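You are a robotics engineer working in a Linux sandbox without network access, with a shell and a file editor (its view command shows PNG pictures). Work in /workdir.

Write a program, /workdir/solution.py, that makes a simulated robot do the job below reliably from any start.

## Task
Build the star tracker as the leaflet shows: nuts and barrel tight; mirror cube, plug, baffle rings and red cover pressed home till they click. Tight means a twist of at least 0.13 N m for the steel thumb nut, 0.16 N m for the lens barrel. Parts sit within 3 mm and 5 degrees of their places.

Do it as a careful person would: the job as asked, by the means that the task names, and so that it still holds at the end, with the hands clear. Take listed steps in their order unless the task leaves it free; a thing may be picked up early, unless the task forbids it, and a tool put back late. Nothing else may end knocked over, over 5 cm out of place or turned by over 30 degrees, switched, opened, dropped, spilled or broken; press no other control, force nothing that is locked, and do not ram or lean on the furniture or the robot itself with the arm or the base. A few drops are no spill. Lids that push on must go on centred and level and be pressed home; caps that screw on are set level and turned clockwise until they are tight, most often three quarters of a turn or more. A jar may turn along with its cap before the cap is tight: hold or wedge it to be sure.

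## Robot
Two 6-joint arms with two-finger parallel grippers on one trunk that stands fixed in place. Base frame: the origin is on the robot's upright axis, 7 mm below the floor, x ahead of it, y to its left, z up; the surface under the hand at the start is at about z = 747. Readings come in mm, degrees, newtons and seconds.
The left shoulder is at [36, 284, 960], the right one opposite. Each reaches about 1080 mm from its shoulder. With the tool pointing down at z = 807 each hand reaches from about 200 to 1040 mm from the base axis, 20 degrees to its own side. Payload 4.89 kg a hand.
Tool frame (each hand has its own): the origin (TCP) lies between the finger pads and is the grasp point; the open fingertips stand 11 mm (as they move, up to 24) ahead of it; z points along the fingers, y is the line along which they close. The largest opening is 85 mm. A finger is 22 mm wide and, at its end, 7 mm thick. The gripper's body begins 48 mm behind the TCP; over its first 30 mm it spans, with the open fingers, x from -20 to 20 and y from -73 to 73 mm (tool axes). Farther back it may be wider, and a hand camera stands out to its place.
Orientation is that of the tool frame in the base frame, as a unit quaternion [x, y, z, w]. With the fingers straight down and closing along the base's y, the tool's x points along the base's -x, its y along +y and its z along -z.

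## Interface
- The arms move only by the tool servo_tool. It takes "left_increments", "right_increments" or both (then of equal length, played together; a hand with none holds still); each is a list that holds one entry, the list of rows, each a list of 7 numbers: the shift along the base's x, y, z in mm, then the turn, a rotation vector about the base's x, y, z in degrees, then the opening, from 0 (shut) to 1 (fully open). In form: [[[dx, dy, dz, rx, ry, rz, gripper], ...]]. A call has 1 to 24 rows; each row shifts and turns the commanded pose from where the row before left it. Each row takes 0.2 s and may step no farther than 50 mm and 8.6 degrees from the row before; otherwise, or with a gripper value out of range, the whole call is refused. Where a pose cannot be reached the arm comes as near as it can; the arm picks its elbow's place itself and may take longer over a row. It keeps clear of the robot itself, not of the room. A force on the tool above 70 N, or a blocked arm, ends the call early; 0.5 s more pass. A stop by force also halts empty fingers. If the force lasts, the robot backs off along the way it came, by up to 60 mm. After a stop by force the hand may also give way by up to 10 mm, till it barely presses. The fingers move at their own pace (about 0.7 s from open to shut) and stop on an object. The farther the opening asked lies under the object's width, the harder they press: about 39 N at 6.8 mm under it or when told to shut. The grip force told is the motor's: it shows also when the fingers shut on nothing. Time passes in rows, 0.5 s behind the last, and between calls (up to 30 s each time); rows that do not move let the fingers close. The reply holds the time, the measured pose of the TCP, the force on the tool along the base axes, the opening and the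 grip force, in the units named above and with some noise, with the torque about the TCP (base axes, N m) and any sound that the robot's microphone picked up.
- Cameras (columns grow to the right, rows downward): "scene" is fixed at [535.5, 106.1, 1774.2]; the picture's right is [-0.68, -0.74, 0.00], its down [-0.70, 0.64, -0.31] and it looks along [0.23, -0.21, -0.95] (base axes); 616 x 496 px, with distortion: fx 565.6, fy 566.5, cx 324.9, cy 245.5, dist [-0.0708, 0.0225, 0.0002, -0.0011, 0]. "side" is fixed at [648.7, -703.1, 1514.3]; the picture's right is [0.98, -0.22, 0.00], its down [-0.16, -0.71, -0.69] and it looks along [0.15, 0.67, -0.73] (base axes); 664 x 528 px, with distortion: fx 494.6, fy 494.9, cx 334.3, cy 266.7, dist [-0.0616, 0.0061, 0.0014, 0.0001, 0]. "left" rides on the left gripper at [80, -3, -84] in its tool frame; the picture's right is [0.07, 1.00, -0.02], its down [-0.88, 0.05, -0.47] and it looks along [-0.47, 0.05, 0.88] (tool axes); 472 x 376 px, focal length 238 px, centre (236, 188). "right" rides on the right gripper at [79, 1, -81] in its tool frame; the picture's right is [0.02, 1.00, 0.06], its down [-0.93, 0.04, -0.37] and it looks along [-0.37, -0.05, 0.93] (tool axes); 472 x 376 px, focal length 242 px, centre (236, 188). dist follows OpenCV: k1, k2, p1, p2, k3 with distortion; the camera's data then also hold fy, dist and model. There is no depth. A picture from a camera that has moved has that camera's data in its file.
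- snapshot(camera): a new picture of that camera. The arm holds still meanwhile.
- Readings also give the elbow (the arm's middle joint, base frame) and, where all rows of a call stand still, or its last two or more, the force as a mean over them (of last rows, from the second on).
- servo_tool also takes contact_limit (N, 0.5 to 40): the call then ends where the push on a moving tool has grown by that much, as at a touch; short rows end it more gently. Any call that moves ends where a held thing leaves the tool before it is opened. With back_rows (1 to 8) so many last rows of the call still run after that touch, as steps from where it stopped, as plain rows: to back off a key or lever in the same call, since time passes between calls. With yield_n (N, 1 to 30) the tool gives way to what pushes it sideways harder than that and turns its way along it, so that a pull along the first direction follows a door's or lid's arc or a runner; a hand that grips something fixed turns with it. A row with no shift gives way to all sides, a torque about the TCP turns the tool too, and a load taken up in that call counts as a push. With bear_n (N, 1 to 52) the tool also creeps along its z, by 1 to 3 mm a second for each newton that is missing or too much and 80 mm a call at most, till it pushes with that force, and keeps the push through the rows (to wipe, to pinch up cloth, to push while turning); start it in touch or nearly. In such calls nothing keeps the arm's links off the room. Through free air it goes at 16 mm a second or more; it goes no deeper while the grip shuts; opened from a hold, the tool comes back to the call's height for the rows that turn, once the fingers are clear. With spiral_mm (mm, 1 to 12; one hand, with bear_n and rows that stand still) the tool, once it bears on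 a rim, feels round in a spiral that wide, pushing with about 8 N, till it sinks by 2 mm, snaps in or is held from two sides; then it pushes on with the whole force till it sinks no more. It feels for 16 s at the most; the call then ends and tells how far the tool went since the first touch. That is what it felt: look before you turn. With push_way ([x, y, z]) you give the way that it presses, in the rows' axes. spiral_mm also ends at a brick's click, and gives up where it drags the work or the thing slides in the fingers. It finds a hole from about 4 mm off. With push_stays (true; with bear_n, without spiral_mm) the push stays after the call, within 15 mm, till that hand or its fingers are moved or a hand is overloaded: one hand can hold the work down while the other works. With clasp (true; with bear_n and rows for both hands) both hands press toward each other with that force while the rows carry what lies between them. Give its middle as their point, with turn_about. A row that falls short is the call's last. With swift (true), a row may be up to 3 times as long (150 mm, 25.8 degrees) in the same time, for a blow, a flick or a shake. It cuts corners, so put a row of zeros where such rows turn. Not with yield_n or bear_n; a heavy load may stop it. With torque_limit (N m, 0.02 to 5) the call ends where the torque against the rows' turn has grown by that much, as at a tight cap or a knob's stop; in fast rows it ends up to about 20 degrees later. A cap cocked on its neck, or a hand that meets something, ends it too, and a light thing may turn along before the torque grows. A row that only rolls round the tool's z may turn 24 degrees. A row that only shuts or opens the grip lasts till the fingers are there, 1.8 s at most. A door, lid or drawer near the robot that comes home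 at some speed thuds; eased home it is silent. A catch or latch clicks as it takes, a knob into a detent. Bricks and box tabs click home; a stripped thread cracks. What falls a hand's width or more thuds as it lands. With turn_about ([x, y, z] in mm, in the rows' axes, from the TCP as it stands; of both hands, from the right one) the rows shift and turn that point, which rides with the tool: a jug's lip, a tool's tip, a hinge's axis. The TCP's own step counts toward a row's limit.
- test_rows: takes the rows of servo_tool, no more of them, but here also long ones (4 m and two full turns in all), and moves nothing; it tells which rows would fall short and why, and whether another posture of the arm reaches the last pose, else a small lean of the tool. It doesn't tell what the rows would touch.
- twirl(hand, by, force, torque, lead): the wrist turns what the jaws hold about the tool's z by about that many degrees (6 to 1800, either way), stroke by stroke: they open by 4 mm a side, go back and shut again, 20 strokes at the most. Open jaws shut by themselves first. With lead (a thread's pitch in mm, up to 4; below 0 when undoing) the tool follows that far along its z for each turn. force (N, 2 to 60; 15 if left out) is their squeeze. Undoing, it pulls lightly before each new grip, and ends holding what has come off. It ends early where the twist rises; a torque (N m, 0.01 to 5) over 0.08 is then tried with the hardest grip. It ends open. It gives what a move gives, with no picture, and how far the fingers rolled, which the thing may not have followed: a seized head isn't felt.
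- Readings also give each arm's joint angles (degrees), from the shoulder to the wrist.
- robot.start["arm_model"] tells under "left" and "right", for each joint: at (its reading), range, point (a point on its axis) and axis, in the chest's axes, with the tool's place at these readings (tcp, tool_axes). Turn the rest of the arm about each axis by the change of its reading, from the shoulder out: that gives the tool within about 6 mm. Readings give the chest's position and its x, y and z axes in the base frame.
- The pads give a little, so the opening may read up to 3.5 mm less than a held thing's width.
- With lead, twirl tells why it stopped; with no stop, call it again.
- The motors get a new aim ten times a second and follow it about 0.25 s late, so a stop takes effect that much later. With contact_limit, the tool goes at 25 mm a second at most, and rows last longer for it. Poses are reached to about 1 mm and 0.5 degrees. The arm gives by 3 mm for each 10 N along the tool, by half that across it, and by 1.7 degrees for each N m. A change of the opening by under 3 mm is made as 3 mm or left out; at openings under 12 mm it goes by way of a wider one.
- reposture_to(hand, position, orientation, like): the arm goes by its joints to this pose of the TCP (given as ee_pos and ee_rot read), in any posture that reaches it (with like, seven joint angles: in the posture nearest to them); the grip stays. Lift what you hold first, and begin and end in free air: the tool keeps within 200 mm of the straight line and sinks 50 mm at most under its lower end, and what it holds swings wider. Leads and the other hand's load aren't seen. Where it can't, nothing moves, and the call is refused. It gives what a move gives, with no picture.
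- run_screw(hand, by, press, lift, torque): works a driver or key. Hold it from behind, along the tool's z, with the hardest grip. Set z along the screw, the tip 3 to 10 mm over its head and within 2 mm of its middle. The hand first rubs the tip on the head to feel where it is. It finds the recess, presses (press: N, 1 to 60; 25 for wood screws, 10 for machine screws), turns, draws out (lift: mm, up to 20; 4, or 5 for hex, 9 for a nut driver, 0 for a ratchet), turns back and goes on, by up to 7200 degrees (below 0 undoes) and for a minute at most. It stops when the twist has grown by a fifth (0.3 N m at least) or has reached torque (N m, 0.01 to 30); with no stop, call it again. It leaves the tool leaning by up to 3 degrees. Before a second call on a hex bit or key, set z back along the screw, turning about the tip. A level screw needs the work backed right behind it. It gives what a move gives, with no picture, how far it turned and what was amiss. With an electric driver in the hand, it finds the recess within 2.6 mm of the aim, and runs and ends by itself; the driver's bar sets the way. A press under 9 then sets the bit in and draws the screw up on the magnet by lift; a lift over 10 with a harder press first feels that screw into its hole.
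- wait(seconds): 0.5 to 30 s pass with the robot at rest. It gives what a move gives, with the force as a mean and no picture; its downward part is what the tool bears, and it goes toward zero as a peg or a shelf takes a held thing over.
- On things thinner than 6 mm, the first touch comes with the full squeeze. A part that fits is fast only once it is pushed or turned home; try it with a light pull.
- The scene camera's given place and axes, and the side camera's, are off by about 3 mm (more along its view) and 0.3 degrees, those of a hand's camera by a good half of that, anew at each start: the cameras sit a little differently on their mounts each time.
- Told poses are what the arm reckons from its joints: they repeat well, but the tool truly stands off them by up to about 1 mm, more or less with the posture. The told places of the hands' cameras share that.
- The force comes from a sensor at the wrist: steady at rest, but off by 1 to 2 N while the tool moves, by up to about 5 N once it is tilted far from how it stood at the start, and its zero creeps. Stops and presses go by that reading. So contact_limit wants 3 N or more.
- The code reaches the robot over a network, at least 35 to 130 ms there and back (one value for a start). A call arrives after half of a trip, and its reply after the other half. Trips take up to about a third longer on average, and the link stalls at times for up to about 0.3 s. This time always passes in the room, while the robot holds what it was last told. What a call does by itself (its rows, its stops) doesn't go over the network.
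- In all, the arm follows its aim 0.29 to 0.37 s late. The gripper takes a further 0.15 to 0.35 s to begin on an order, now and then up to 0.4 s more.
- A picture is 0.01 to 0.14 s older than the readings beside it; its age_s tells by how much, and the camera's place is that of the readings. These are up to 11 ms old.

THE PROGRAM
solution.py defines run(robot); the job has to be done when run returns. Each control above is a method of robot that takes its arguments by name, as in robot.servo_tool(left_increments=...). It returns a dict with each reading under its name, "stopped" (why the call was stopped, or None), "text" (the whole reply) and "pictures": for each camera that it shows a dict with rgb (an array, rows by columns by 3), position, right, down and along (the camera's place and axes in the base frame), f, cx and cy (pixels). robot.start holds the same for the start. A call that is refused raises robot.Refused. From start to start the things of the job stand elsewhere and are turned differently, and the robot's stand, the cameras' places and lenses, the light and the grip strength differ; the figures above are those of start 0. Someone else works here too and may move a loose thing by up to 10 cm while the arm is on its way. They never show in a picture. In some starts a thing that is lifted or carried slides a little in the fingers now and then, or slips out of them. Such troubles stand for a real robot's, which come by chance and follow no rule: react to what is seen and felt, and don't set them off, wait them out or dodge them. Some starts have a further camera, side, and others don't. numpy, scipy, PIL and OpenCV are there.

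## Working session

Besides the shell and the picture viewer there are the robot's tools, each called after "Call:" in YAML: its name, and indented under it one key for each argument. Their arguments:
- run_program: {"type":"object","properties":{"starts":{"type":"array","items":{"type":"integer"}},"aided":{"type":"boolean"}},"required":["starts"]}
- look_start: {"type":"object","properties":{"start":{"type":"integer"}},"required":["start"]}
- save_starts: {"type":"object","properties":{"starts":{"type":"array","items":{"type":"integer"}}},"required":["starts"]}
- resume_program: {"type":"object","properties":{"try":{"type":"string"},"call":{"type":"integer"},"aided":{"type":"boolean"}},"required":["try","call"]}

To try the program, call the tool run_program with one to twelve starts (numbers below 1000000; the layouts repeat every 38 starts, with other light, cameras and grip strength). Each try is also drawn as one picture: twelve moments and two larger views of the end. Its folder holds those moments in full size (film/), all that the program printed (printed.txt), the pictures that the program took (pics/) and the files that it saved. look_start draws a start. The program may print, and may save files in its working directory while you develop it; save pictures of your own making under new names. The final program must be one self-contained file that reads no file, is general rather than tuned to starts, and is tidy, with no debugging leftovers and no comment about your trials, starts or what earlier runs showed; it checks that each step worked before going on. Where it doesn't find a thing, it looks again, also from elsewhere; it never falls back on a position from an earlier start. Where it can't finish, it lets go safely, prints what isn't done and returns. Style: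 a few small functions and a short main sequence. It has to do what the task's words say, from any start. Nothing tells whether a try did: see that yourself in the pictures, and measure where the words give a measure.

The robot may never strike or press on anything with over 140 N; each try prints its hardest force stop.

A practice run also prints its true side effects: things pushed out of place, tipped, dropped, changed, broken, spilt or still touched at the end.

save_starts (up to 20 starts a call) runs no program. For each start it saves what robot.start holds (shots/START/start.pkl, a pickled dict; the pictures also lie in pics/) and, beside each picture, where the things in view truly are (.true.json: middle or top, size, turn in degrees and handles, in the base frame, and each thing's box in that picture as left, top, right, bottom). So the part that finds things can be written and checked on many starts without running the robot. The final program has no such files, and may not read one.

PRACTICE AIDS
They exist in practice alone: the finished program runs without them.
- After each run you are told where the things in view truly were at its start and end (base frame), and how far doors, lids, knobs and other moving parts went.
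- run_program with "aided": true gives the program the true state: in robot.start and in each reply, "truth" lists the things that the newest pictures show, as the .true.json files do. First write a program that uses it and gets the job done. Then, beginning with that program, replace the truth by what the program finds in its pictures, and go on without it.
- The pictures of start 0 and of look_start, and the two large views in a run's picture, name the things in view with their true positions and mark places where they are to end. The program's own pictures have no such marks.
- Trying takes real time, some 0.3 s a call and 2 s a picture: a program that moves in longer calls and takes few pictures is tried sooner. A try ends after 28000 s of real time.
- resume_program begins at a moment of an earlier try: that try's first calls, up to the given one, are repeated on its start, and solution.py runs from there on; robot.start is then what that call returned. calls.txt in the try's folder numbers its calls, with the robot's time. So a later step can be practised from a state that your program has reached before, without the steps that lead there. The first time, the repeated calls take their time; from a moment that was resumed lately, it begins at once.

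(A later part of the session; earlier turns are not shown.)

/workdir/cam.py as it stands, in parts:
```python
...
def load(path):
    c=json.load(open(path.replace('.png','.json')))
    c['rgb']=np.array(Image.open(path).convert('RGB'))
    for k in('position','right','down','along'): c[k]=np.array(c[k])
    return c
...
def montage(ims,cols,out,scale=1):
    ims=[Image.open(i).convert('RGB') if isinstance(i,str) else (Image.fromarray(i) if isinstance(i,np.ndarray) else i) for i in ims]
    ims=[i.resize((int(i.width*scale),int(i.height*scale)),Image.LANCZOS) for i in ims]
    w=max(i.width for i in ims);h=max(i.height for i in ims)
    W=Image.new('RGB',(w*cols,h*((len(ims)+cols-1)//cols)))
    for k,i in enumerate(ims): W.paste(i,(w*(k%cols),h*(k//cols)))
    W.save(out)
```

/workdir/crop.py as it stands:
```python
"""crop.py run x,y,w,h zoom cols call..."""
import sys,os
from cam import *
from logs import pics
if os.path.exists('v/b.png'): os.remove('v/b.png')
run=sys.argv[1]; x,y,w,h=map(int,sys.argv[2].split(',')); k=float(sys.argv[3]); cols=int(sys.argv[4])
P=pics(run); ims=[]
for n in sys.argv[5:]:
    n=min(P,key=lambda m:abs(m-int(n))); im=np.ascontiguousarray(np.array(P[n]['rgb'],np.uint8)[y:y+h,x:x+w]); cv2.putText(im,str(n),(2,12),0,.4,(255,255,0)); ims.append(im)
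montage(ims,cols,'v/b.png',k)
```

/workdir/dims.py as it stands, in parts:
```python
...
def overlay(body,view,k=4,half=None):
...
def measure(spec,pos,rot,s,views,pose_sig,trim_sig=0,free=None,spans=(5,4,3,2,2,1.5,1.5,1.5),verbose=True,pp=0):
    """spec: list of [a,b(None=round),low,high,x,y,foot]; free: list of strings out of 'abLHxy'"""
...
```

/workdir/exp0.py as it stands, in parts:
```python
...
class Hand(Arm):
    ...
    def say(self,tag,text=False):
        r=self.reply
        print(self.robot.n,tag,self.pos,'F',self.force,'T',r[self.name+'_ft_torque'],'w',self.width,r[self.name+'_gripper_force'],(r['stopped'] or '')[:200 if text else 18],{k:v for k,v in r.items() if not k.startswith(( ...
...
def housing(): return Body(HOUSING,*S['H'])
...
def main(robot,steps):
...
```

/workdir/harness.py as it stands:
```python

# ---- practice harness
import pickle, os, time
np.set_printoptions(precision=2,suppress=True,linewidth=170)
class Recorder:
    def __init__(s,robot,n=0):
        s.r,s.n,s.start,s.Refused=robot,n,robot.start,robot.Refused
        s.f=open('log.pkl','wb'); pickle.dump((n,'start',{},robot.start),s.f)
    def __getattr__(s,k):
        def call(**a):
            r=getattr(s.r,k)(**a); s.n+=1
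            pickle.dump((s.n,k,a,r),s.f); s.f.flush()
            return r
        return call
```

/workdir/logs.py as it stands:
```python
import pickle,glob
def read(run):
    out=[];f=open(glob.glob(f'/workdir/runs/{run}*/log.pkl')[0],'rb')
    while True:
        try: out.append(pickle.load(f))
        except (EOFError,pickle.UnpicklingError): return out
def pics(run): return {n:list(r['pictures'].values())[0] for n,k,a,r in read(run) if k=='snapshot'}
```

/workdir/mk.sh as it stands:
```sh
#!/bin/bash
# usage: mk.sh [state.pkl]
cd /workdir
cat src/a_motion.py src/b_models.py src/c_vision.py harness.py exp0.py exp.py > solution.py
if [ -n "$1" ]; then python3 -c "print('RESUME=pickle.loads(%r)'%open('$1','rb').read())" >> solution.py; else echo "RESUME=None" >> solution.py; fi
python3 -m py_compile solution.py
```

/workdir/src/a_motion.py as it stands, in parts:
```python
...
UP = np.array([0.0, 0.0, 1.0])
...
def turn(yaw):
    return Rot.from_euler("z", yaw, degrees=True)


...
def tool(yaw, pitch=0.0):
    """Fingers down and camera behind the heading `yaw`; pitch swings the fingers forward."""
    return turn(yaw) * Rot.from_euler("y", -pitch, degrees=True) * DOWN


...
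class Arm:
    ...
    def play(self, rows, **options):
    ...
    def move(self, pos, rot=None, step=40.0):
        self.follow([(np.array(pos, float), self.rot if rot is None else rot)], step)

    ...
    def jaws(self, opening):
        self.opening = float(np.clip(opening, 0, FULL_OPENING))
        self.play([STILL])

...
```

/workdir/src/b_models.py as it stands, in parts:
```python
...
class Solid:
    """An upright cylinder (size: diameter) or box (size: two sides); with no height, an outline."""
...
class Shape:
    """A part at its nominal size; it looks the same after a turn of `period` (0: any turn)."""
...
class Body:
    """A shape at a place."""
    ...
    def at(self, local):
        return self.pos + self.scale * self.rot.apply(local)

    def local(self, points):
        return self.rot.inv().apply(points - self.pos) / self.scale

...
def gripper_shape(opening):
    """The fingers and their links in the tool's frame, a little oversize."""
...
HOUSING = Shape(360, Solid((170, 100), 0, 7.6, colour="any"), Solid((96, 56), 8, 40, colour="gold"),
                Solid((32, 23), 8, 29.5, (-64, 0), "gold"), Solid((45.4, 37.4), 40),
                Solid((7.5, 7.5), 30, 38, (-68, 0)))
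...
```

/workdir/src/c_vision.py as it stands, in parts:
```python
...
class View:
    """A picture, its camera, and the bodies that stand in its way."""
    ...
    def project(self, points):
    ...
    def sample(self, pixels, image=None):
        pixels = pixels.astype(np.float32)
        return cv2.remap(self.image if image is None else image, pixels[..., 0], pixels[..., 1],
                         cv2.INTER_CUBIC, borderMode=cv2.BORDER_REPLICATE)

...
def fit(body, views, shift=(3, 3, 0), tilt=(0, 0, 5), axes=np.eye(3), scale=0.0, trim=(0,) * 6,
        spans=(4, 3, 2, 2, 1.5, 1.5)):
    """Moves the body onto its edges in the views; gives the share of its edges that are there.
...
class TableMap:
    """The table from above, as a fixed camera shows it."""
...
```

```bash
cd /workdir && tail -32 runs/009*/out.txt | cut -c1-170; grep -E '^261' runs/009*/out.txt | cut -c200-; python3 crop.py 009 110,80,240,240 1.5 4 195 209 212 217 221 237 318 406
```

```text
421 grip [ 776.  -238.8  782.7] F [0.8 0.9 0.7] T [-0.13, 0.1, 0.0] w 54.2 40.9  {'clock': 1037.0}
  load [-0.32 -0.04 28.93] [ -0.31   0.33 131.  ]
422 lift [ 775.9 -239.   822.4] F [0.  0.9 0.2] T [-0.14, 0.0, -0.02] w 54.2 39.9  {'clock': 1038.2}
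  inhand [ 0.26  0.17 27.78] [ -0.09   0.68 131.  ] 0.7509433962264151
  inhand [-0.52  0.09 28.55] [ -0.87   0.2  130.99] 0.7255639097744361
  inhand [-0.16  0.19 27.92] [ -1.44  -0.35 131.  ] 0.7518796992481203
  inhand [-0.73  0.16 28.53] [ -2.2   -0.43 130.99] 0.6830188679245283
  housing [735.02 -18.76 748.95] -178.80493375495413 0.6758147512864494
428 hover part at [  0.28  -0.38 163.3 ] [734.6 -18.6 932.5] F [0.5 0.6 0.7] T [-0.1, 0.07, 0.0] w 54.2 40.4  {'clock': 1044.2}
429 touch part at [ -0.19   0.32 159.92] [735.  -19.2 929.3] F [0.9 0.8 1.8] T [-0.15, 0.05, -0.02] w 54.2 40.3 stopped in row 4 ( {'clock': 1045.7}
430 press part at [ -0.68   0.24 159.71] [735.4 -19.  929.1] F [-0.3  0.5  8.2] T [-0.22, 0.08, 0.0] w 54.2 40.5  {'clock': 1047.1}
431 press part at [ -0.74   0.24 159.5 ] [735.4 -19.  928.9] F [-0.7  0.1 15.5] T [-0.27, 0.14, 0.01] w 54.2 40.2  {'clock': 1048.6}
432 press part at [ -0.81   0.18 158.13] [735.3 -19.  927.6] F [-1.5 -1.1 24.6] T [-0.3, 0.08, -0.01] w 54.2 40.6  {'clock': 1050.0, 'heard': 'snap'}
433 open [736.1 -19.3 926.7] F [0.4 0.8 0.5] T [-0.12, 0.06, 0.0] w 63.9 0.1  {'clock': 1051.7}
cover free z [ 599.56 -357.51    5.13] 3.0023112687794256 0.8732782369146006
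cover fit [ 599.93 -357.38  753.77] 3.0017147388218066 0.8236914600550964 truth [ 599. -358.  753.] 3.0
441 down [ 599.4 -357.4  780.5] F [0.5 1.1 0.8] T [-0.16, 0.07, 0.01] w 67.3 0.1  {'clock': 1063.0}
442 grip [ 599.3 -357.4  780.7] F [0.4 1.1 0.8] T [-0.15, 0.05, 0.01] w 54.2 40.9  {'clock': 1064.8}
  load [-0.58  0.13 26.93] [-0.23  0.11 -3.12]
443 lift [ 599.8 -357.6  821.3] F [ 0.4  0.6 -0.5] T [-0.07, 0.06, -0.01] w 54.2 40.6  {'clock': 1066.1}
  inhand [-0.61  0.33 26.72] [-0.33 -0.47 -3.12] 0.8766233766233766
  inhand [-0.68  0.32 26.82] [-0.26 -0.53 -3.11] 0.8766233766233766
  inhand [-0.28 -0.22 26.68] [ 0.12 -1.33 -3.11] 0.7467532467532467
  inhand [-0.36 -0.23 26.78] [-0.14 -1.23 -3.08] 0.7402597402597403
  housing [735.09 -18.81 748.95] -178.7479865635248 0.6050156739811913
449 hover part at [  0.21  -0.28 181.05] [734.2 -18.8 947.3] F [0.6 1.1 0.5] T [-0.14, 0.07, 0.0] w 54.2 40.7  {'clock': 1072.9}
450 touch part at [ -0.2    0.11 176.61] [734.6 -19.1 943.1] F [0.8 0.4 1.6] T [-0.09, 0.1, 0.0] w 54.2 40.2 stopped in row 5 ( {'clock': 1074.5}
451 press part at [ -0.26   0.   176.4 ] [734.6 -19.  942.9] F [0.4 0.4 7.8] T [-0.17, 0.12, 0.0] w 54.2 40.8  {'clock': 1075.9}
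452 press part at [ -0.49  -0.37 176.09] [734.7 -18.7 942.6] F [ 0.4 -0.7 15.5] T [-0.2, 0.13, 0.0] w 54.2 40.9  {'clock': 1077.4}
453 press part at [ -0.64   0.06 175.03] [734.8 -19.  941.6] F [-0.9 -1.5 24.3] T [-0.28, 0.13, 0.01] w 54.2 40.6  {'clock': 1078.8, 'heard': 'snap'}
454 open [735.2 -19.2 941.3] F [0.1 0.3 0.7] T [-0.05, 0.01, -0.01] w 64.8 0.0  {'clock': 1080.5}
CHECKPOINT rings 457
ommanded pose is now the measured one {'clock': 780.1, 'the left tool went since the first touch': [-1.6, -2.4, 0.1]}
```

View /workdir/v/b.png

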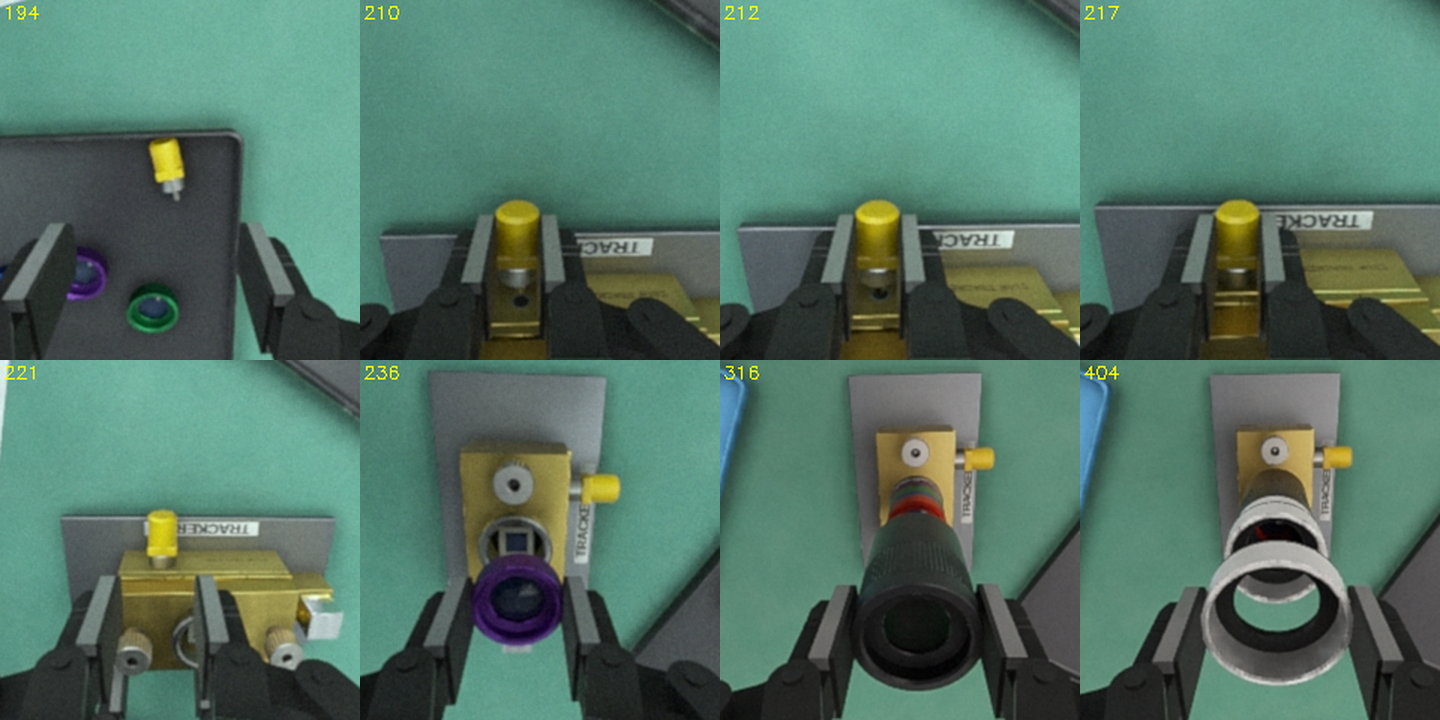

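View /workdir/runs/009_start1/film.png

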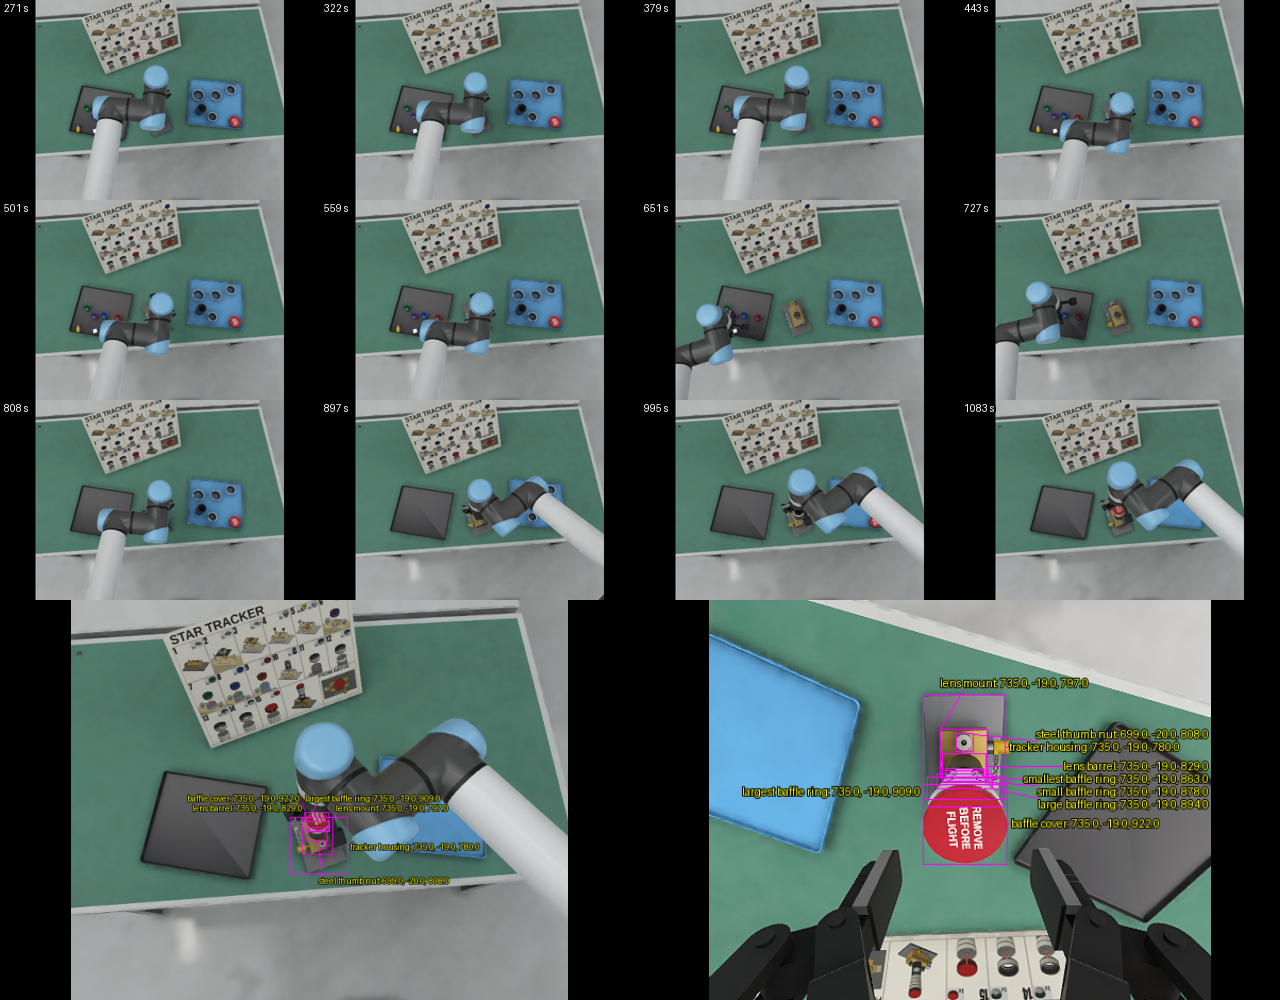

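```bash
cd /workdir
cp exp.py exp_full.py
cat > t4.py <<'E'
from dims import *
import json,pickle
ims=[]
class Rb: start=pickle.load(open('shots/0/start.pkl','rb'))
for s in range(38):
    v=View(load(f'shots/{s}/pics/000_scene.png')); T=json.load(open(f'shots/{s}/pics/000_scene.true.json'))['things']
    M=TableMap(v,740); im=v.sample(v.project(M.grid)); im[M.bare]=im[M.bare]*.3+[150,170,150]; im[~M.top]=im[~M.top]*.5+[60,0,0]; im[M.leaflet]+=[0,0,90]; im=np.clip(im,0,255).astype(np.uint8)
    for y in (420,-420):
        d=np.hypot(M.grid[...,0]-60,M.grid[...,1]-y); im[abs(d-915)<3]=[255,0,255]
    ims.append(im[::-1,::-1][60:,140:-140])
montage(ims,7,'v/a.png',.3)
E
python3 t4.py
```

```text
(no output)
```

View /workdir/v/a.png

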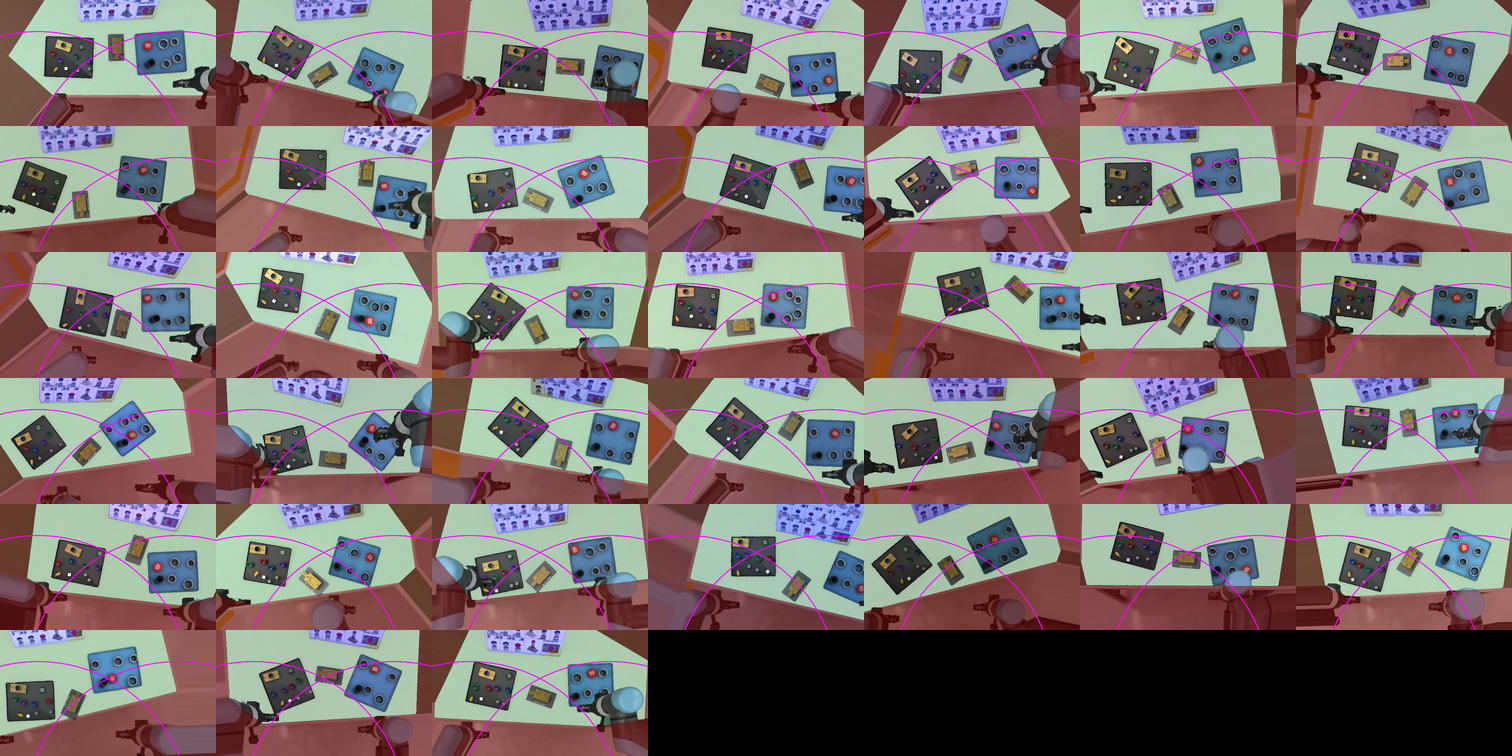

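```bash
cd /workdir && cat > t4.py <<'E'
from dims import *
import json,pickle
for s in range(0,40):
    v=View(load(f'shots/{s}/pics/000_scene.png')); T=json.load(open(f'shots/{s}/pics/000_scene.true.json'))['things']
    h=T[0]; sc=h['size'][0]/170; z=h['foot_top_z'][0]
    M=TableMap(v,z+8); lab,n=ndimage.label(ndimage.binary_opening(M.top&~M.bare&~M.leaflet,iterations=10)); out=[]
    for i in range(1,n+1):
        P=M.grid[lab==i][:,:2].astype(np.float32); c,sz,a=cv2.minAreaRect(P)
        if min(sz)>150: out.append((round(c[1]),[round(x) for x in sorted(sz)],[round(x/sc) for x in sorted(sz)],round(len(P)*1.8**2/sz[0]/sz[1],2)))
    print(s,round(sc,3),sorted(out))
E
python3 t4.py
```

```text
0 0.935 [(-311, [249, 297], [266, 317], 0.99), (232, [241, 287], [258, 307], 0.98)]
1 0.953 [(-371, [291, 436], [306, 457], 0.68), (229, [233, 263], [244, 276], 0.98)]
2 0.982 [(-459, [285, 322], [290, 328], 0.88), (99, [259, 276], [264, 281], 0.98)]
3 0.924 [(-384, [297, 364], [322, 394], 0.7), (172, [242, 276], [262, 299], 0.98)]
4 0.924 [(-336, [321, 398], [347, 430], 0.67), (343, [273, 328], [296, 355], 0.79)]
5 0.982 [(-236, [274, 275], [279, 280], 0.99), (337, [267, 270], [272, 275], 0.98)]
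6 0.971 [(-273, [267, 272], [275, 280], 0.98), (294, [261, 266], [268, 274], 0.98)]
7 0.965 [(-197, [252, 278], [261, 288], 0.99), (407, [240, 266], [249, 276], 0.98)]
8 0.929 [(-542, [289, 483], [311, 520], 0.75), (126, [242, 283], [260, 304], 0.98)]
9 0.971 [(-271, [245, 283], [252, 292], 0.99), (282, [239, 274], [246, 282], 0.97)]
10 0.971 [(-604, [357, 399], [368, 411], 0.66), (45, [262, 279], [270, 288], 0.98)]
11 0.929 [(-269, [251, 267], [270, 287], 0.99), (287, [245, 260], [263, 280], 0.99)]
12 0.971 [(-170, [268, 288], [276, 297], 0.99), (357, [260, 283], [268, 292], 0.98)]
13 1.0 [(-356, [257, 271], [257, 271], 0.99), (190, [246, 264], [246, 264], 0.97)]
14 0.941 [(-448, [342, 578], [363, 614], 0.54), (129, [257, 288], [273, 306], 0.98)]
15 0.994 [(-289, [248, 258], [250, 260], 0.99), (260, [243, 251], [244, 252], 0.98)]
16 0.941 [(-299, [251, 285], [267, 303], 0.99), (342, [377, 378], [401, 402], 0.7)]
17 0.976 [(-168, [258, 272], [264, 279], 0.99), (360, [251, 264], [257, 271], 0.98)]
18 0.947 [(-548, [261, 286], [276, 302], 0.99), (55, [250, 274], [264, 289], 0.98)]
19 0.935 [(-257, [278, 391], [298, 418], 0.84), (275, [251, 271], [269, 290], 0.98)]
20 0.988 [(-383, [245, 436], [248, 441], 0.74), (335, [306, 313], [310, 316], 0.67)]
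21 0.953 [(-119, [244, 261], [256, 274], 0.99), (416, [235, 250], [247, 262], 0.99)]
22 0.947 [(-485, [415, 602], [438, 636], 0.51), (250, [248, 321], [262, 339], 0.83)]
23 0.994 [(-438, [268, 284], [269, 286], 0.99), (129, [258, 274], [259, 276], 0.99)]
24 0.929 [(-514, [391, 435], [421, 468], 0.6), (110, [270, 275], [291, 296], 0.99)]
25 0.929 [(-281, [342, 439], [368, 472], 0.66), (321, [264, 269], [284, 289], 0.98)]
26 0.959 [(-89, [281, 340], [293, 355], 0.86), (412, [251, 276], [262, 288], 0.99)]
27 0.929 [(-394, [320, 441], [344, 475], 0.62), (226, [244, 266], [263, 286], 0.99)]
28 0.947 [(-386, [243, 295], [257, 312], 0.99), (173, [236, 288], [249, 304], 0.98)]
29 0.941 [(-184, [244, 264], [259, 280], 0.99), (338, [235, 256], [250, 272], 0.98)]
30 0.982 [(-367, [281, 368], [286, 375], 0.71), (353, [261, 493], [265, 502], 0.67)]
31 0.982 [(-645, [255, 434], [260, 441], 0.74), (14, [238, 266], [242, 271], 0.99)]
32 0.941 [(-149, [253, 291], [269, 309], 0.99), (419, [244, 281], [259, 298], 0.99)]
33 0.976 [(-273, [277, 285], [283, 292], 0.92), (305, [236, 278], [242, 284], 0.98)]
34 0.935 [(-352, [252, 267], [269, 286], 0.99), (229, [243, 262], [260, 280], 0.98)]
35 0.971 [(-40, [245, 298], [252, 307], 0.99), (465, [236, 290], [243, 298], 0.98)]
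36 0.935 [(-294, [273, 273], [292, 292], 0.99), (289, [294, 451], [314, 483], 0.62)]
37 0.953 [(-395, [371, 450], [389, 472], 0.69), (293, [248, 263], [260, 276], 0.98)]
38 0.935 [(-340, [368, 442], [393, 473], 0.62), (290, [310, 459], [332, 490], 0.64)]
39 0.953 [(-367, [297, 438], [311, 460], 0.69), (233, [234, 265], [245, 278], 0.98)]
```

```bash
cd /workdir && tail -3 runs/005_start1/printed.txt | cut -c1-200; cat > t5.py <<'E'
from dims import *
from logs import *
L=read('007')+read('008')[1:]+read('009')[1:]
trims={'left':np.zeros(6),'right':np.zeros(6)}; V={}; T={}
for n,k,a,r in L:
    if k=='snapshot':
        h=a['camera']; g=Body(gripper_shape(last[h+'_grip_width']),last[h+'_ee_pos'],Rot.from_quat(last[h+'_ee_rot']))
        V[n]=View(r['pictures'][h],trims[h],[g]); T[n]=g; V[n].h=h
    else: last=r
s=.9555
if 1:
  for h,z in (('right',749.47),('left',748.95)):
    vs=[v for n,v in V.items() if n<34 and v.h==h]
    H=Body(HOUSING,[740,-14.7,z],turn(-178.7),s); print(fit(H,vs,(3,3,0),trim=(1.7,)*3+(.003,)*3),H.pos,H.yaw,trims[h][:3],np.degrees(trims[h][3:]))
E
cat > t6.py <<'E'
from t5 import *
print([(n,v.h[0]) for n,v in V.items() if 191<n<300])
vs=[v for n,v in V.items() if n<34]
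measure([[170,100,0,7.6,0,0,0],[96,56,8,40,0,0,0],[32,23,8,29.5,-64,0,0],[45.4,37.4,40,40,0,0,0],[7.5,7.5,30,38,-68,0,0]],[740,-14.7,749.2],turn(-178.7),s,vs,[2,2,0,0,0,.03,0],1,['abH','abH','abHx','abH','abHx'])
ims=[]
for n in (194,196,201,203,206,218,221,236):
    n=min(V,key=lambda m:abs(m-n)); v=V[n]; c=v.project(np.array([803,348,762.]) if n<198 else T[n].at([-4,0,19]) if n<204 else np.array([712,25,770.]))
    k=5; M=np.array([[k,0,180-k*c[0]],[0,k,180-k*c[1]]]); im=cv2.warpAffine(np.array(v.picture['rgb'],np.uint8),M,(360,360),flags=cv2.INTER_CUBIC); ims.append((255*(im/255.)**.7).astype(np.uint8))
montage(ims,4,'v/b.png')
E
rm v/b.png; python3 t6.py
```

```text
right [ 776. -240.  790.] 70 55 [ 786.5 -209.   850.6] [-0.569, 0.817, 0.05, 0.072] [3.0, 41.4, 0.0, 78.7, 124.1, 80.7, -66.4] [225.8   4.4  65.3]
53.6 40.9
[ 0.5  0.6 -6.1] [-0.07, 0.06, 0.01]
0.897655992076593 [740.05 -14.49 749.47] -178.6212085978531 [-0.34  0.52  0.85] [-0.07  0.02  0.02]
0.8736910994764397 [739.8  -14.86 748.95] -178.88355922030613 [ 1.4   0.32 -2.53] [0.11 0.21 0.09]
[(194, 'l'), (196, 'l'), (201, 'l'), (203, 'l'), (206, 'r'), (210, 'l'), (212, 'l'), (217, 'l'), (218, 'r'), (221, 'l'), (227, 'l'), (229, 'l'), (234, 'l'), (236, 'l'), (244, 'l'), (246, 'l'), (248, 'l'), (253, 'l'), (255, 'l'), (264, 'l'), (266, 'l'), (268, 'l'), (273, 'l'), (275, 'l'), (283, 'l'), (285, 'l'), (287, 'l'), (292, 'l'), (294, 'l')]
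pose [739.96 -14.68 749.2 ] -178.73 s 0.9555 rms 0.288 [array([ 0.09,  0.71,  1.74, -0.06, -0.12,  0.15]), array([ 1.16,  0.54, -2.42,  0.07,  0.29, -0.07])]
    [168.33, 98.83, 0.0, 8.89, 0.0, 0.0]
    [95.06, 55.58, 8.0, 41.31, 0.0, 0.0]
    [31.85, 23.3, 8.0, 30.88, -63.49, 0.0]
    [45.4, 37.4, 40.0, 40.0, 0.0, 0.0]
    [7.97, 7.74, 30.0, 38.55, -67.75, 0.0]
```

View /workdir/v/b.png

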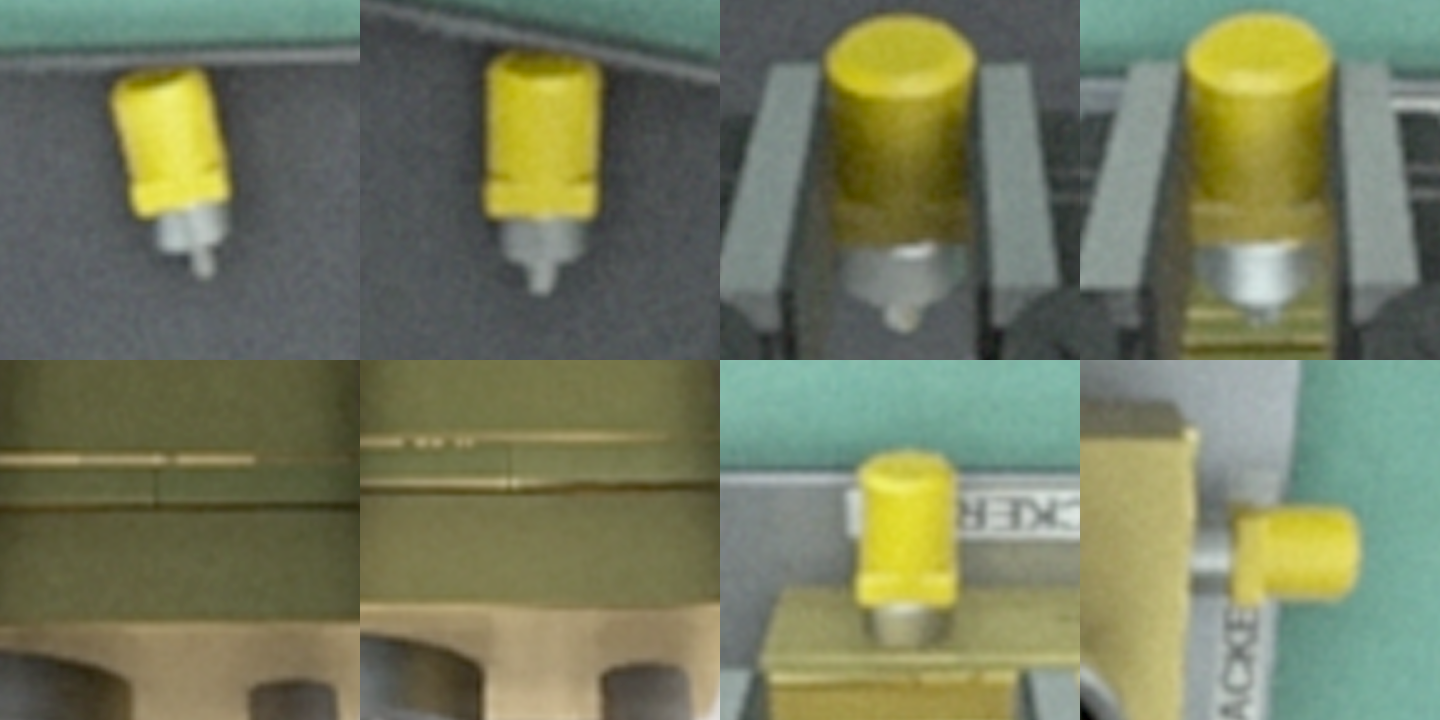

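```bash
cd /workdir && cat > t6.py <<'E'
from t5 import *
Y=Rot.from_euler('y',90,degrees=True); ims=[]
spec=[[16,None,-22,-5,0,0,1],[16,16,-5,0,0,0,1],[13.5,None,0,8,0,0,0],[4.5,None,8,15,0,0,0]]
fr=['aL','abL','aH','aH']
for vs,p,yaw in (((194,196),[807.9,346.4,761],-17.8),((201,),T[201].at([-8,0,19.4]),-17.8),((203,),T[203].at([-8,0,19.4]),-88.3),((210,),T[210].at([-8,0,19.4]),-88.3)):
    b=measure(spec,p,turn(yaw)*Y,s,[V[n] for n in vs],[2,2,.3,.02,.02,.03,0],0,fr); ims.append(overlay(b,V[vs[-1]])); print('  tool',T[vs[-1]].local(b.pos),b.rot.apply(UP))
HM=Shape(360,*HOUSING.solids[:3],Solid((96.5,52.5),40,52))
vs=[V[n] for n in (221,236,244,255)]
H=Body(HM,[737.4,-15.3,748.95],turn(-178.7),s); print(fit(H,vs),H.pos,H.yaw)
b=measure(spec[:3],H.at([24.7,-36,22.3]),turn(H.yaw+90)*Y,s,vs,[2,2,2,0,0,0,0],0,['aL','abL','a']); print('  housing',H.local(b.pos)); ims+=[overlay(b,vs[0]),overlay(b,vs[1])]
montage(ims,6,'v/b.png',.55)
L2={n:r for n,k,a,r in L}
for name,spec,fr,tray,p,grip,hand in (
 ('cell',[[36.2,None,5.5,16,0,0,1],[30.3,None,16,16,0,0,0]],['aLH','aH'],(227,229),[835.5,263.2,753.25],232,(234,236)),
 ('cell',[[36.2,None,5.5,16,0,0,1],[30.3,None,16,16,0,0,0]],['aLH','aH'],(285,287),[794.6,158,753.25],290,(292,294)),
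 ('ring',[[49.5,None,7,21.8,0,0,1],[43,None,21.8,21.8,0,0,0]],['aLH','aH'],(374,376),[752,-401.4,753.77],379,(381,383)),
 ('ring',[[57.5,None,7,21.8,0,0,1],[51,None,21.8,21.8,0,0,0]],['aLH','aH'],(416,418),[776,-239,753.77],421,(423,425)),
 ('cover',[[57.3,None,6,14.4,0,0,1]],['aLH'],(437,439),[600,-357.4,753.77],442,(444,446)),
 ('barrel',[[45.1,None,0,61.7,0,0,1],[37.5,None,61.7,61.7,0,0,0]],['aLH','aH'],(306,308),[701.2,-218.3,753.77],311,(313,316)),
 ('nut',[[17.4,None,8,19,0,0,0],[5,None,19,19,0,0,0]],['aH','aH'],(131,133),[741.15,218.1,753.25],136,(138,140)),
 ('cube',[[18.5,18.5,0,18,0,0,1]],['abLH'],(170,172),[763.4,280,753.25],175,(177,179))):
    near=lambda n:min(V,key=lambda m:abs(m-n))
    print(name); b=measure(spec,p,turn(-176),s,[V[near(n)] for n in tray],[2,2,0,0,0,.02*(name=='cube'),0],0,fr)
    h=V[near(tray[0])].h; r=L2[grip]; G=Body(None,r[h+'_ee_pos'],Rot.from_quat(r[h+'_ee_rot'])); l=G.local(b.pos)*[1,0,1]
    n=near(hand[0]); measure(spec,T[n].at(l),T[n].rot*G.rot.inv()*b.rot,s,[V[n]],[0]*7,0,fr)
E
rm v/b.png; python3 t6.py
```

```text
0.897655992076593 [740.05 -14.49 749.47] -178.6212085978531 [-0.34  0.52  0.85] [-0.07  0.02  0.02]
0.8736910994764397 [739.8  -14.86 748.95] -178.88355922030613 [ 1.4   0.32 -2.53] [0.11 0.21 0.09]
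pose [809.13 346.26 761.08] 176.73 s 0.9555 rms 0.301 
    [16.93, None, -22.53, -5.0, 0.0, 0.0]
    [16.65, 16.15, -5.09, 0.0, 0.0, 0.0]
    [12.21, None, 0.0, 4.89, 0.0, 0.0]
    [4.02, None, 8.0, 12.51, 0.0, 0.0]
  tool [-9.3   0.09 62.21] [ 0.96 -0.29 -0.01]
pose [805.33 346.81 800.58] 162.73 s 0.9555 rms 0.304 
    [17.23, None, -21.01, -5.0, 0.0, 0.0]
    [14.32, 16.0, -6.12, 0.0, 0.0, 0.0]
    [14.66, None, 0.0, 8.75, 0.0, 0.0]
    [4.18, None, 8.0, 17.04, 0.0, 0.0]
  tool [-7.61  0.09 19.4 ] [ 0.95 -0.31 -0.01]
pose [710.36  44.95 799.71] 97.71 s 0.9555 rms 0.268 
    [16.42, None, -20.35, -5.0, 0.0, 0.0]
    [15.44, 16.0, -4.18, 0.0, 0.0, 0.0]
    [14.28, None, 0.0, 9.25, 0.0, 0.0]
    [4.24, None, 8.0, 14.24, 0.0, 0.0]
  tool [-6.68 -0.03 19.42] [ 0.03 -1.   -0.01]
pose [711.54  31.7  769.72] 91.3 s 0.9555 rms 0.243 
    [16.5, None, -20.91, -5.0, 0.0, 0.0]
    [14.02, 16.0, -4.02, 0.0, 0.0, 0.0]
    [14.31, None, 0.0, 8.92, 0.0, 0.0]
    [4.15, None, 8.0, 14.0, 0.0, 0.0]
  tool [-7.52 -0.06 19.41] [ 0.02 -1.   -0.01]
0.7730150998538724 [737.28 -15.42 748.95] -178.71254090748542
pose [713.14  20.02 772.7 ] -90.0 s 0.9555 rms 0.402 
    [15.73, None, -20.06, -5.0, 0.0, 0.0]
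    [13.35, 15.55, -4.11, 0.0, 0.0, 0.0]
    [7.83, None, 0.0, 8.0, 0.0, 0.0]
  housing [ 24.43 -37.65  24.85]
cell
pose [835.59 262.89 753.25] -176.0 s 0.9555 rms 0.357 
    [33.93, None, 13.23, 13.37, 0.0, 0.0]
    [33.78, None, 13.4, 13.4, 0.0, 0.0]
pose [835.59 262.96 793.45] -176.0 s 0.9555 rms 0.375 
    [34.32, None, 5.62, 15.2, 0.0, 0.0]
    [28.97, None, 16.74, 16.74, 0.0, 0.0]
cell
pose [794.48 157.81 753.25] -176.0 s 0.9555 rms 0.219 
    [36.05, None, 7.62, 16.89, 0.0, 0.0]
    [30.3, None, 16.0, 16.0, 0.0, 0.0]
pose [794.42 158.08 792.75] -176.0 s 0.9555 rms 0.23 
    [36.21, None, 7.75, 16.95, 0.0, 0.0]
    [30.3, None, 16.0, 16.0, 0.0, 0.0]
ring
pose [ 752.01 -401.57  753.77] -176.0 s 0.9555 rms 0.155 
    [49.29, None, 8.84, 22.7, 0.0, 0.0]
    [43.0, None, 21.8, 21.8, 0.0, 0.0]
pose [ 752.3  -400.97  793.47] -176.0 s 0.9555 rms 0.226 
    [48.9, None, 9.7, 23.37, 0.0, 0.0]
    [43.0, None, 21.8, 21.8, 0.0, 0.0]
ring
pose [ 776.16 -239.03  753.77] -176.0 s 0.9555 rms 0.157 
    [57.48, None, 8.38, 22.28, 0.0, 0.0]
    [51.0, None, 21.8, 21.8, 0.0, 0.0]
pose [ 776.12 -239.12  793.47] -176.0 s 0.9555 rms 0.23 
    [57.32, None, 8.92, 22.64, 0.0, 0.0]
    [51.0, None, 21.8, 21.8, 0.0, 0.0]
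cover
pose [ 599.57 -357.49  753.77] -176.0 s 0.9555 rms 0.268 
    [56.73, None, 6.51, 15.58, 0.0, 0.0]
pose [ 600.07 -357.71  794.37] -176.0 s 0.9555 rms 0.282 
    [57.03, None, 7.08, 15.36, 0.0, 0.0]
barrel
pose [ 701.06 -218.37  753.77] -176.0 s 0.9555 rms 0.273 
    [44.52, None, 0.41, 62.84, 0.0, 0.0]
    [37.5, None, 61.7, 61.7, 0.0, 0.0]
pose [ 700.73 -218.7   793.87] -176.0 s 0.9555 rms 0.259 
    [43.95, None, 1.24, 63.53, 0.0, 0.0]
    [37.5, None, 61.7, 61.7, 0.0, 0.0]
nut
pose [741.25 218.29 753.25] -176.0 s 0.9555 rms 0.205 
    [17.29, None, 8.0, 19.04, 0.0, 0.0]
    [4.62, None, 19.18, 19.18, 0.0, 0.0]
pose [740.93 218.13 793.05] -176.0 s 0.9555 rms 0.155 
    [17.58, None, 8.0, 19.57, 0.0, 0.0]
    [5.17, None, 19.48, 19.48, 0.0, 0.0]
cube
pose [763.37 279.9  753.25] -176.04 s 0.9555 rms 0.255 
    [18.38, 18.59, 1.35, 18.71, 0.0, 0.0]
pose [762.86 279.43 791.76] -176.05 s 0.9555 rms 0.126 
    [17.12, 18.5, 2.43, 21.2, 0.0, 0.0]
```

View /workdir/v/b.png

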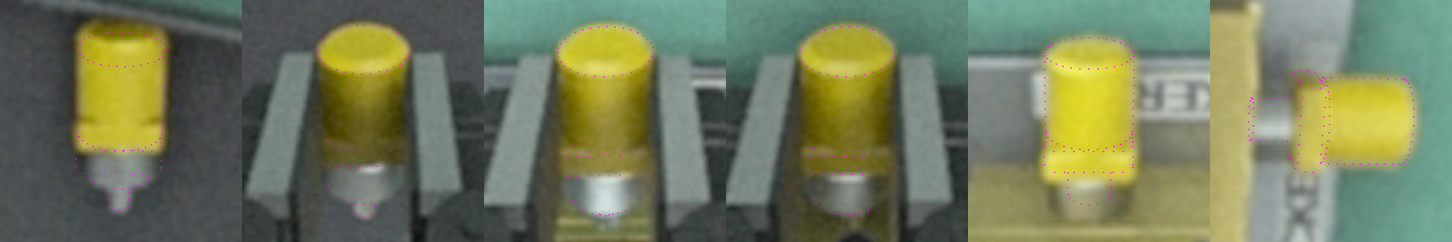

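```bash
cd /workdir && cat > exp.py <<'E'

def tq(L,R):
    L.play([[0,0,20,0,0,0]]*3); H=housing()
    for x in (38,-38):
        L.opening=27; p=H.at([x,0,63])+24*UP; L.move(p+30*UP,tool(90)); L.move(p+15*UP,tool(90)); L.move(p,tool(90),5); L.say('free'); L.jaws(0); L.say('grip')
        for k in range(14 if x>0 else 0):
            L.play([[0,0,0,0,0,-(1.5 if k<6 else 5)]]*2); L.say('turn %.1f'%L.reply['left_joint angles'][-1])
        if x<0:
            L.play([[0,0,0,0,0,8]]*8); L.say('undo'); L.jaws(25); L.play([[0,0,0,0,0,-20]]*6); L.jaws(0);L.play([[0,0,0,0,0,20]]*6); L.say('undo')
            for k in range(16):
                L.play([[0,0,0,0,0,-(20 if k<3 else 3)]]*2); L.say('turn %.1f'%L.reply['left_joint angles'][-1])
        L.jaws(27); L.move(L.pos+30*UP)
def run(robot): main(robot,[tq])
E
./mk.sh runs/008_start1/state191.pkl
```

```text
(no output)
```

Call:
resume_program:
  try: "008_start1"
  call: 191

```text
start 1: the program ran to its end; ended at 739 s after 49 calls; force stops 0; side effects: none; picture: runs/010_start1/film.png
truly, at the start (base frame, mm): tracker housing middle [711.0, 7.0, 780.0], turned -58.0 degrees; detector board middle [879.0, 141.0, 760.0], turned 67.0 degrees; lens mount middle [922.0, 232.0, 763.0], turned -132.0 degrees; purple lens cell middle [835.0, 267.0, 761.0], turned -152.0 degrees; green lens cell middle [885.0, 291.0, 761.0], turned 102.0 degrees; blue lens cell middle [823.0, 221.0, 761.0], turned -93.0 degrees; red lens cell middle [792.0, 163.0, 761.0], turned 136.0 degrees; steel thumb nut middle [741.0, 181.0, 762.0], turned -172.0 degrees; steel thumb nut middle [741.0, 218.0, 762.0], turned 130.0 degrees; lens barrel middle [701.0, -219.0, 783.0], turned 23.0 degrees; smallest baffle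 ring middle [655.0, -263.0, 764.0], turned 2.0 degrees; small baffle ring middle [752.0, -402.0, 764.0], turned -124.0 degrees; large baffle ring middle [747.0, -320.0, 764.0], turned -156.0 degrees; largest baffle ring middle [776.0, -240.0, 764.0], turned -131.0 degrees; baffle cover middle [599.0, -358.0, 761.0], turned 3.0 degrees; mirror cube middle [764.0, 280.0, 762.0], turned -176.0 degrees
truly, at the end (base frame, mm): tracker housing middle [737.0, -13.0, 780.0], turned -178.0 degrees; detector board middle [737.0, -14.0, 789.0], turned 2.0 degrees; lens mount middle [737.0, -13.0, 797.0], turned -178.0 degrees; purple lens cell middle [836.0, 264.0, 761.0], turned -151.0 degrees; green lens cell middle [885.0, 288.0, 761.0], turned 103.0 degrees; blue lens cell middle [824.0, 218.0, 761.0], turned -92.0 degrees; red lens cell middle [795.0, 158.0, 761.0], turned 137.0 degrees; steel thumb nut middle [773.0, -12.0, 808.0], turned -31.0 degrees; steel thumb nut middle [701.0, -14.0, 808.0], turned 91.0 degrees; lens barrel middle [701.0, -219.0, 783.0], turned 23.0 degrees; smallest baffle ring middle [655.0, -263.0, 764.0], turned 2.0 degrees; small baffle ring middle [752.0, -402.0, 764.0], turned -124.0 degrees; large baffle ring middle [747.0, -320.0, 764.0], turned -156.0 degrees; largest baffle ring middle [776.0, -240.0, 764.0], turned -131.0 degrees; baffle cover middle [599.0, -358.0, 761.0], turned 3.0 degrees; mirror cube middle [802.0, -11.0, 786.0], turned -178.0 degrees
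```

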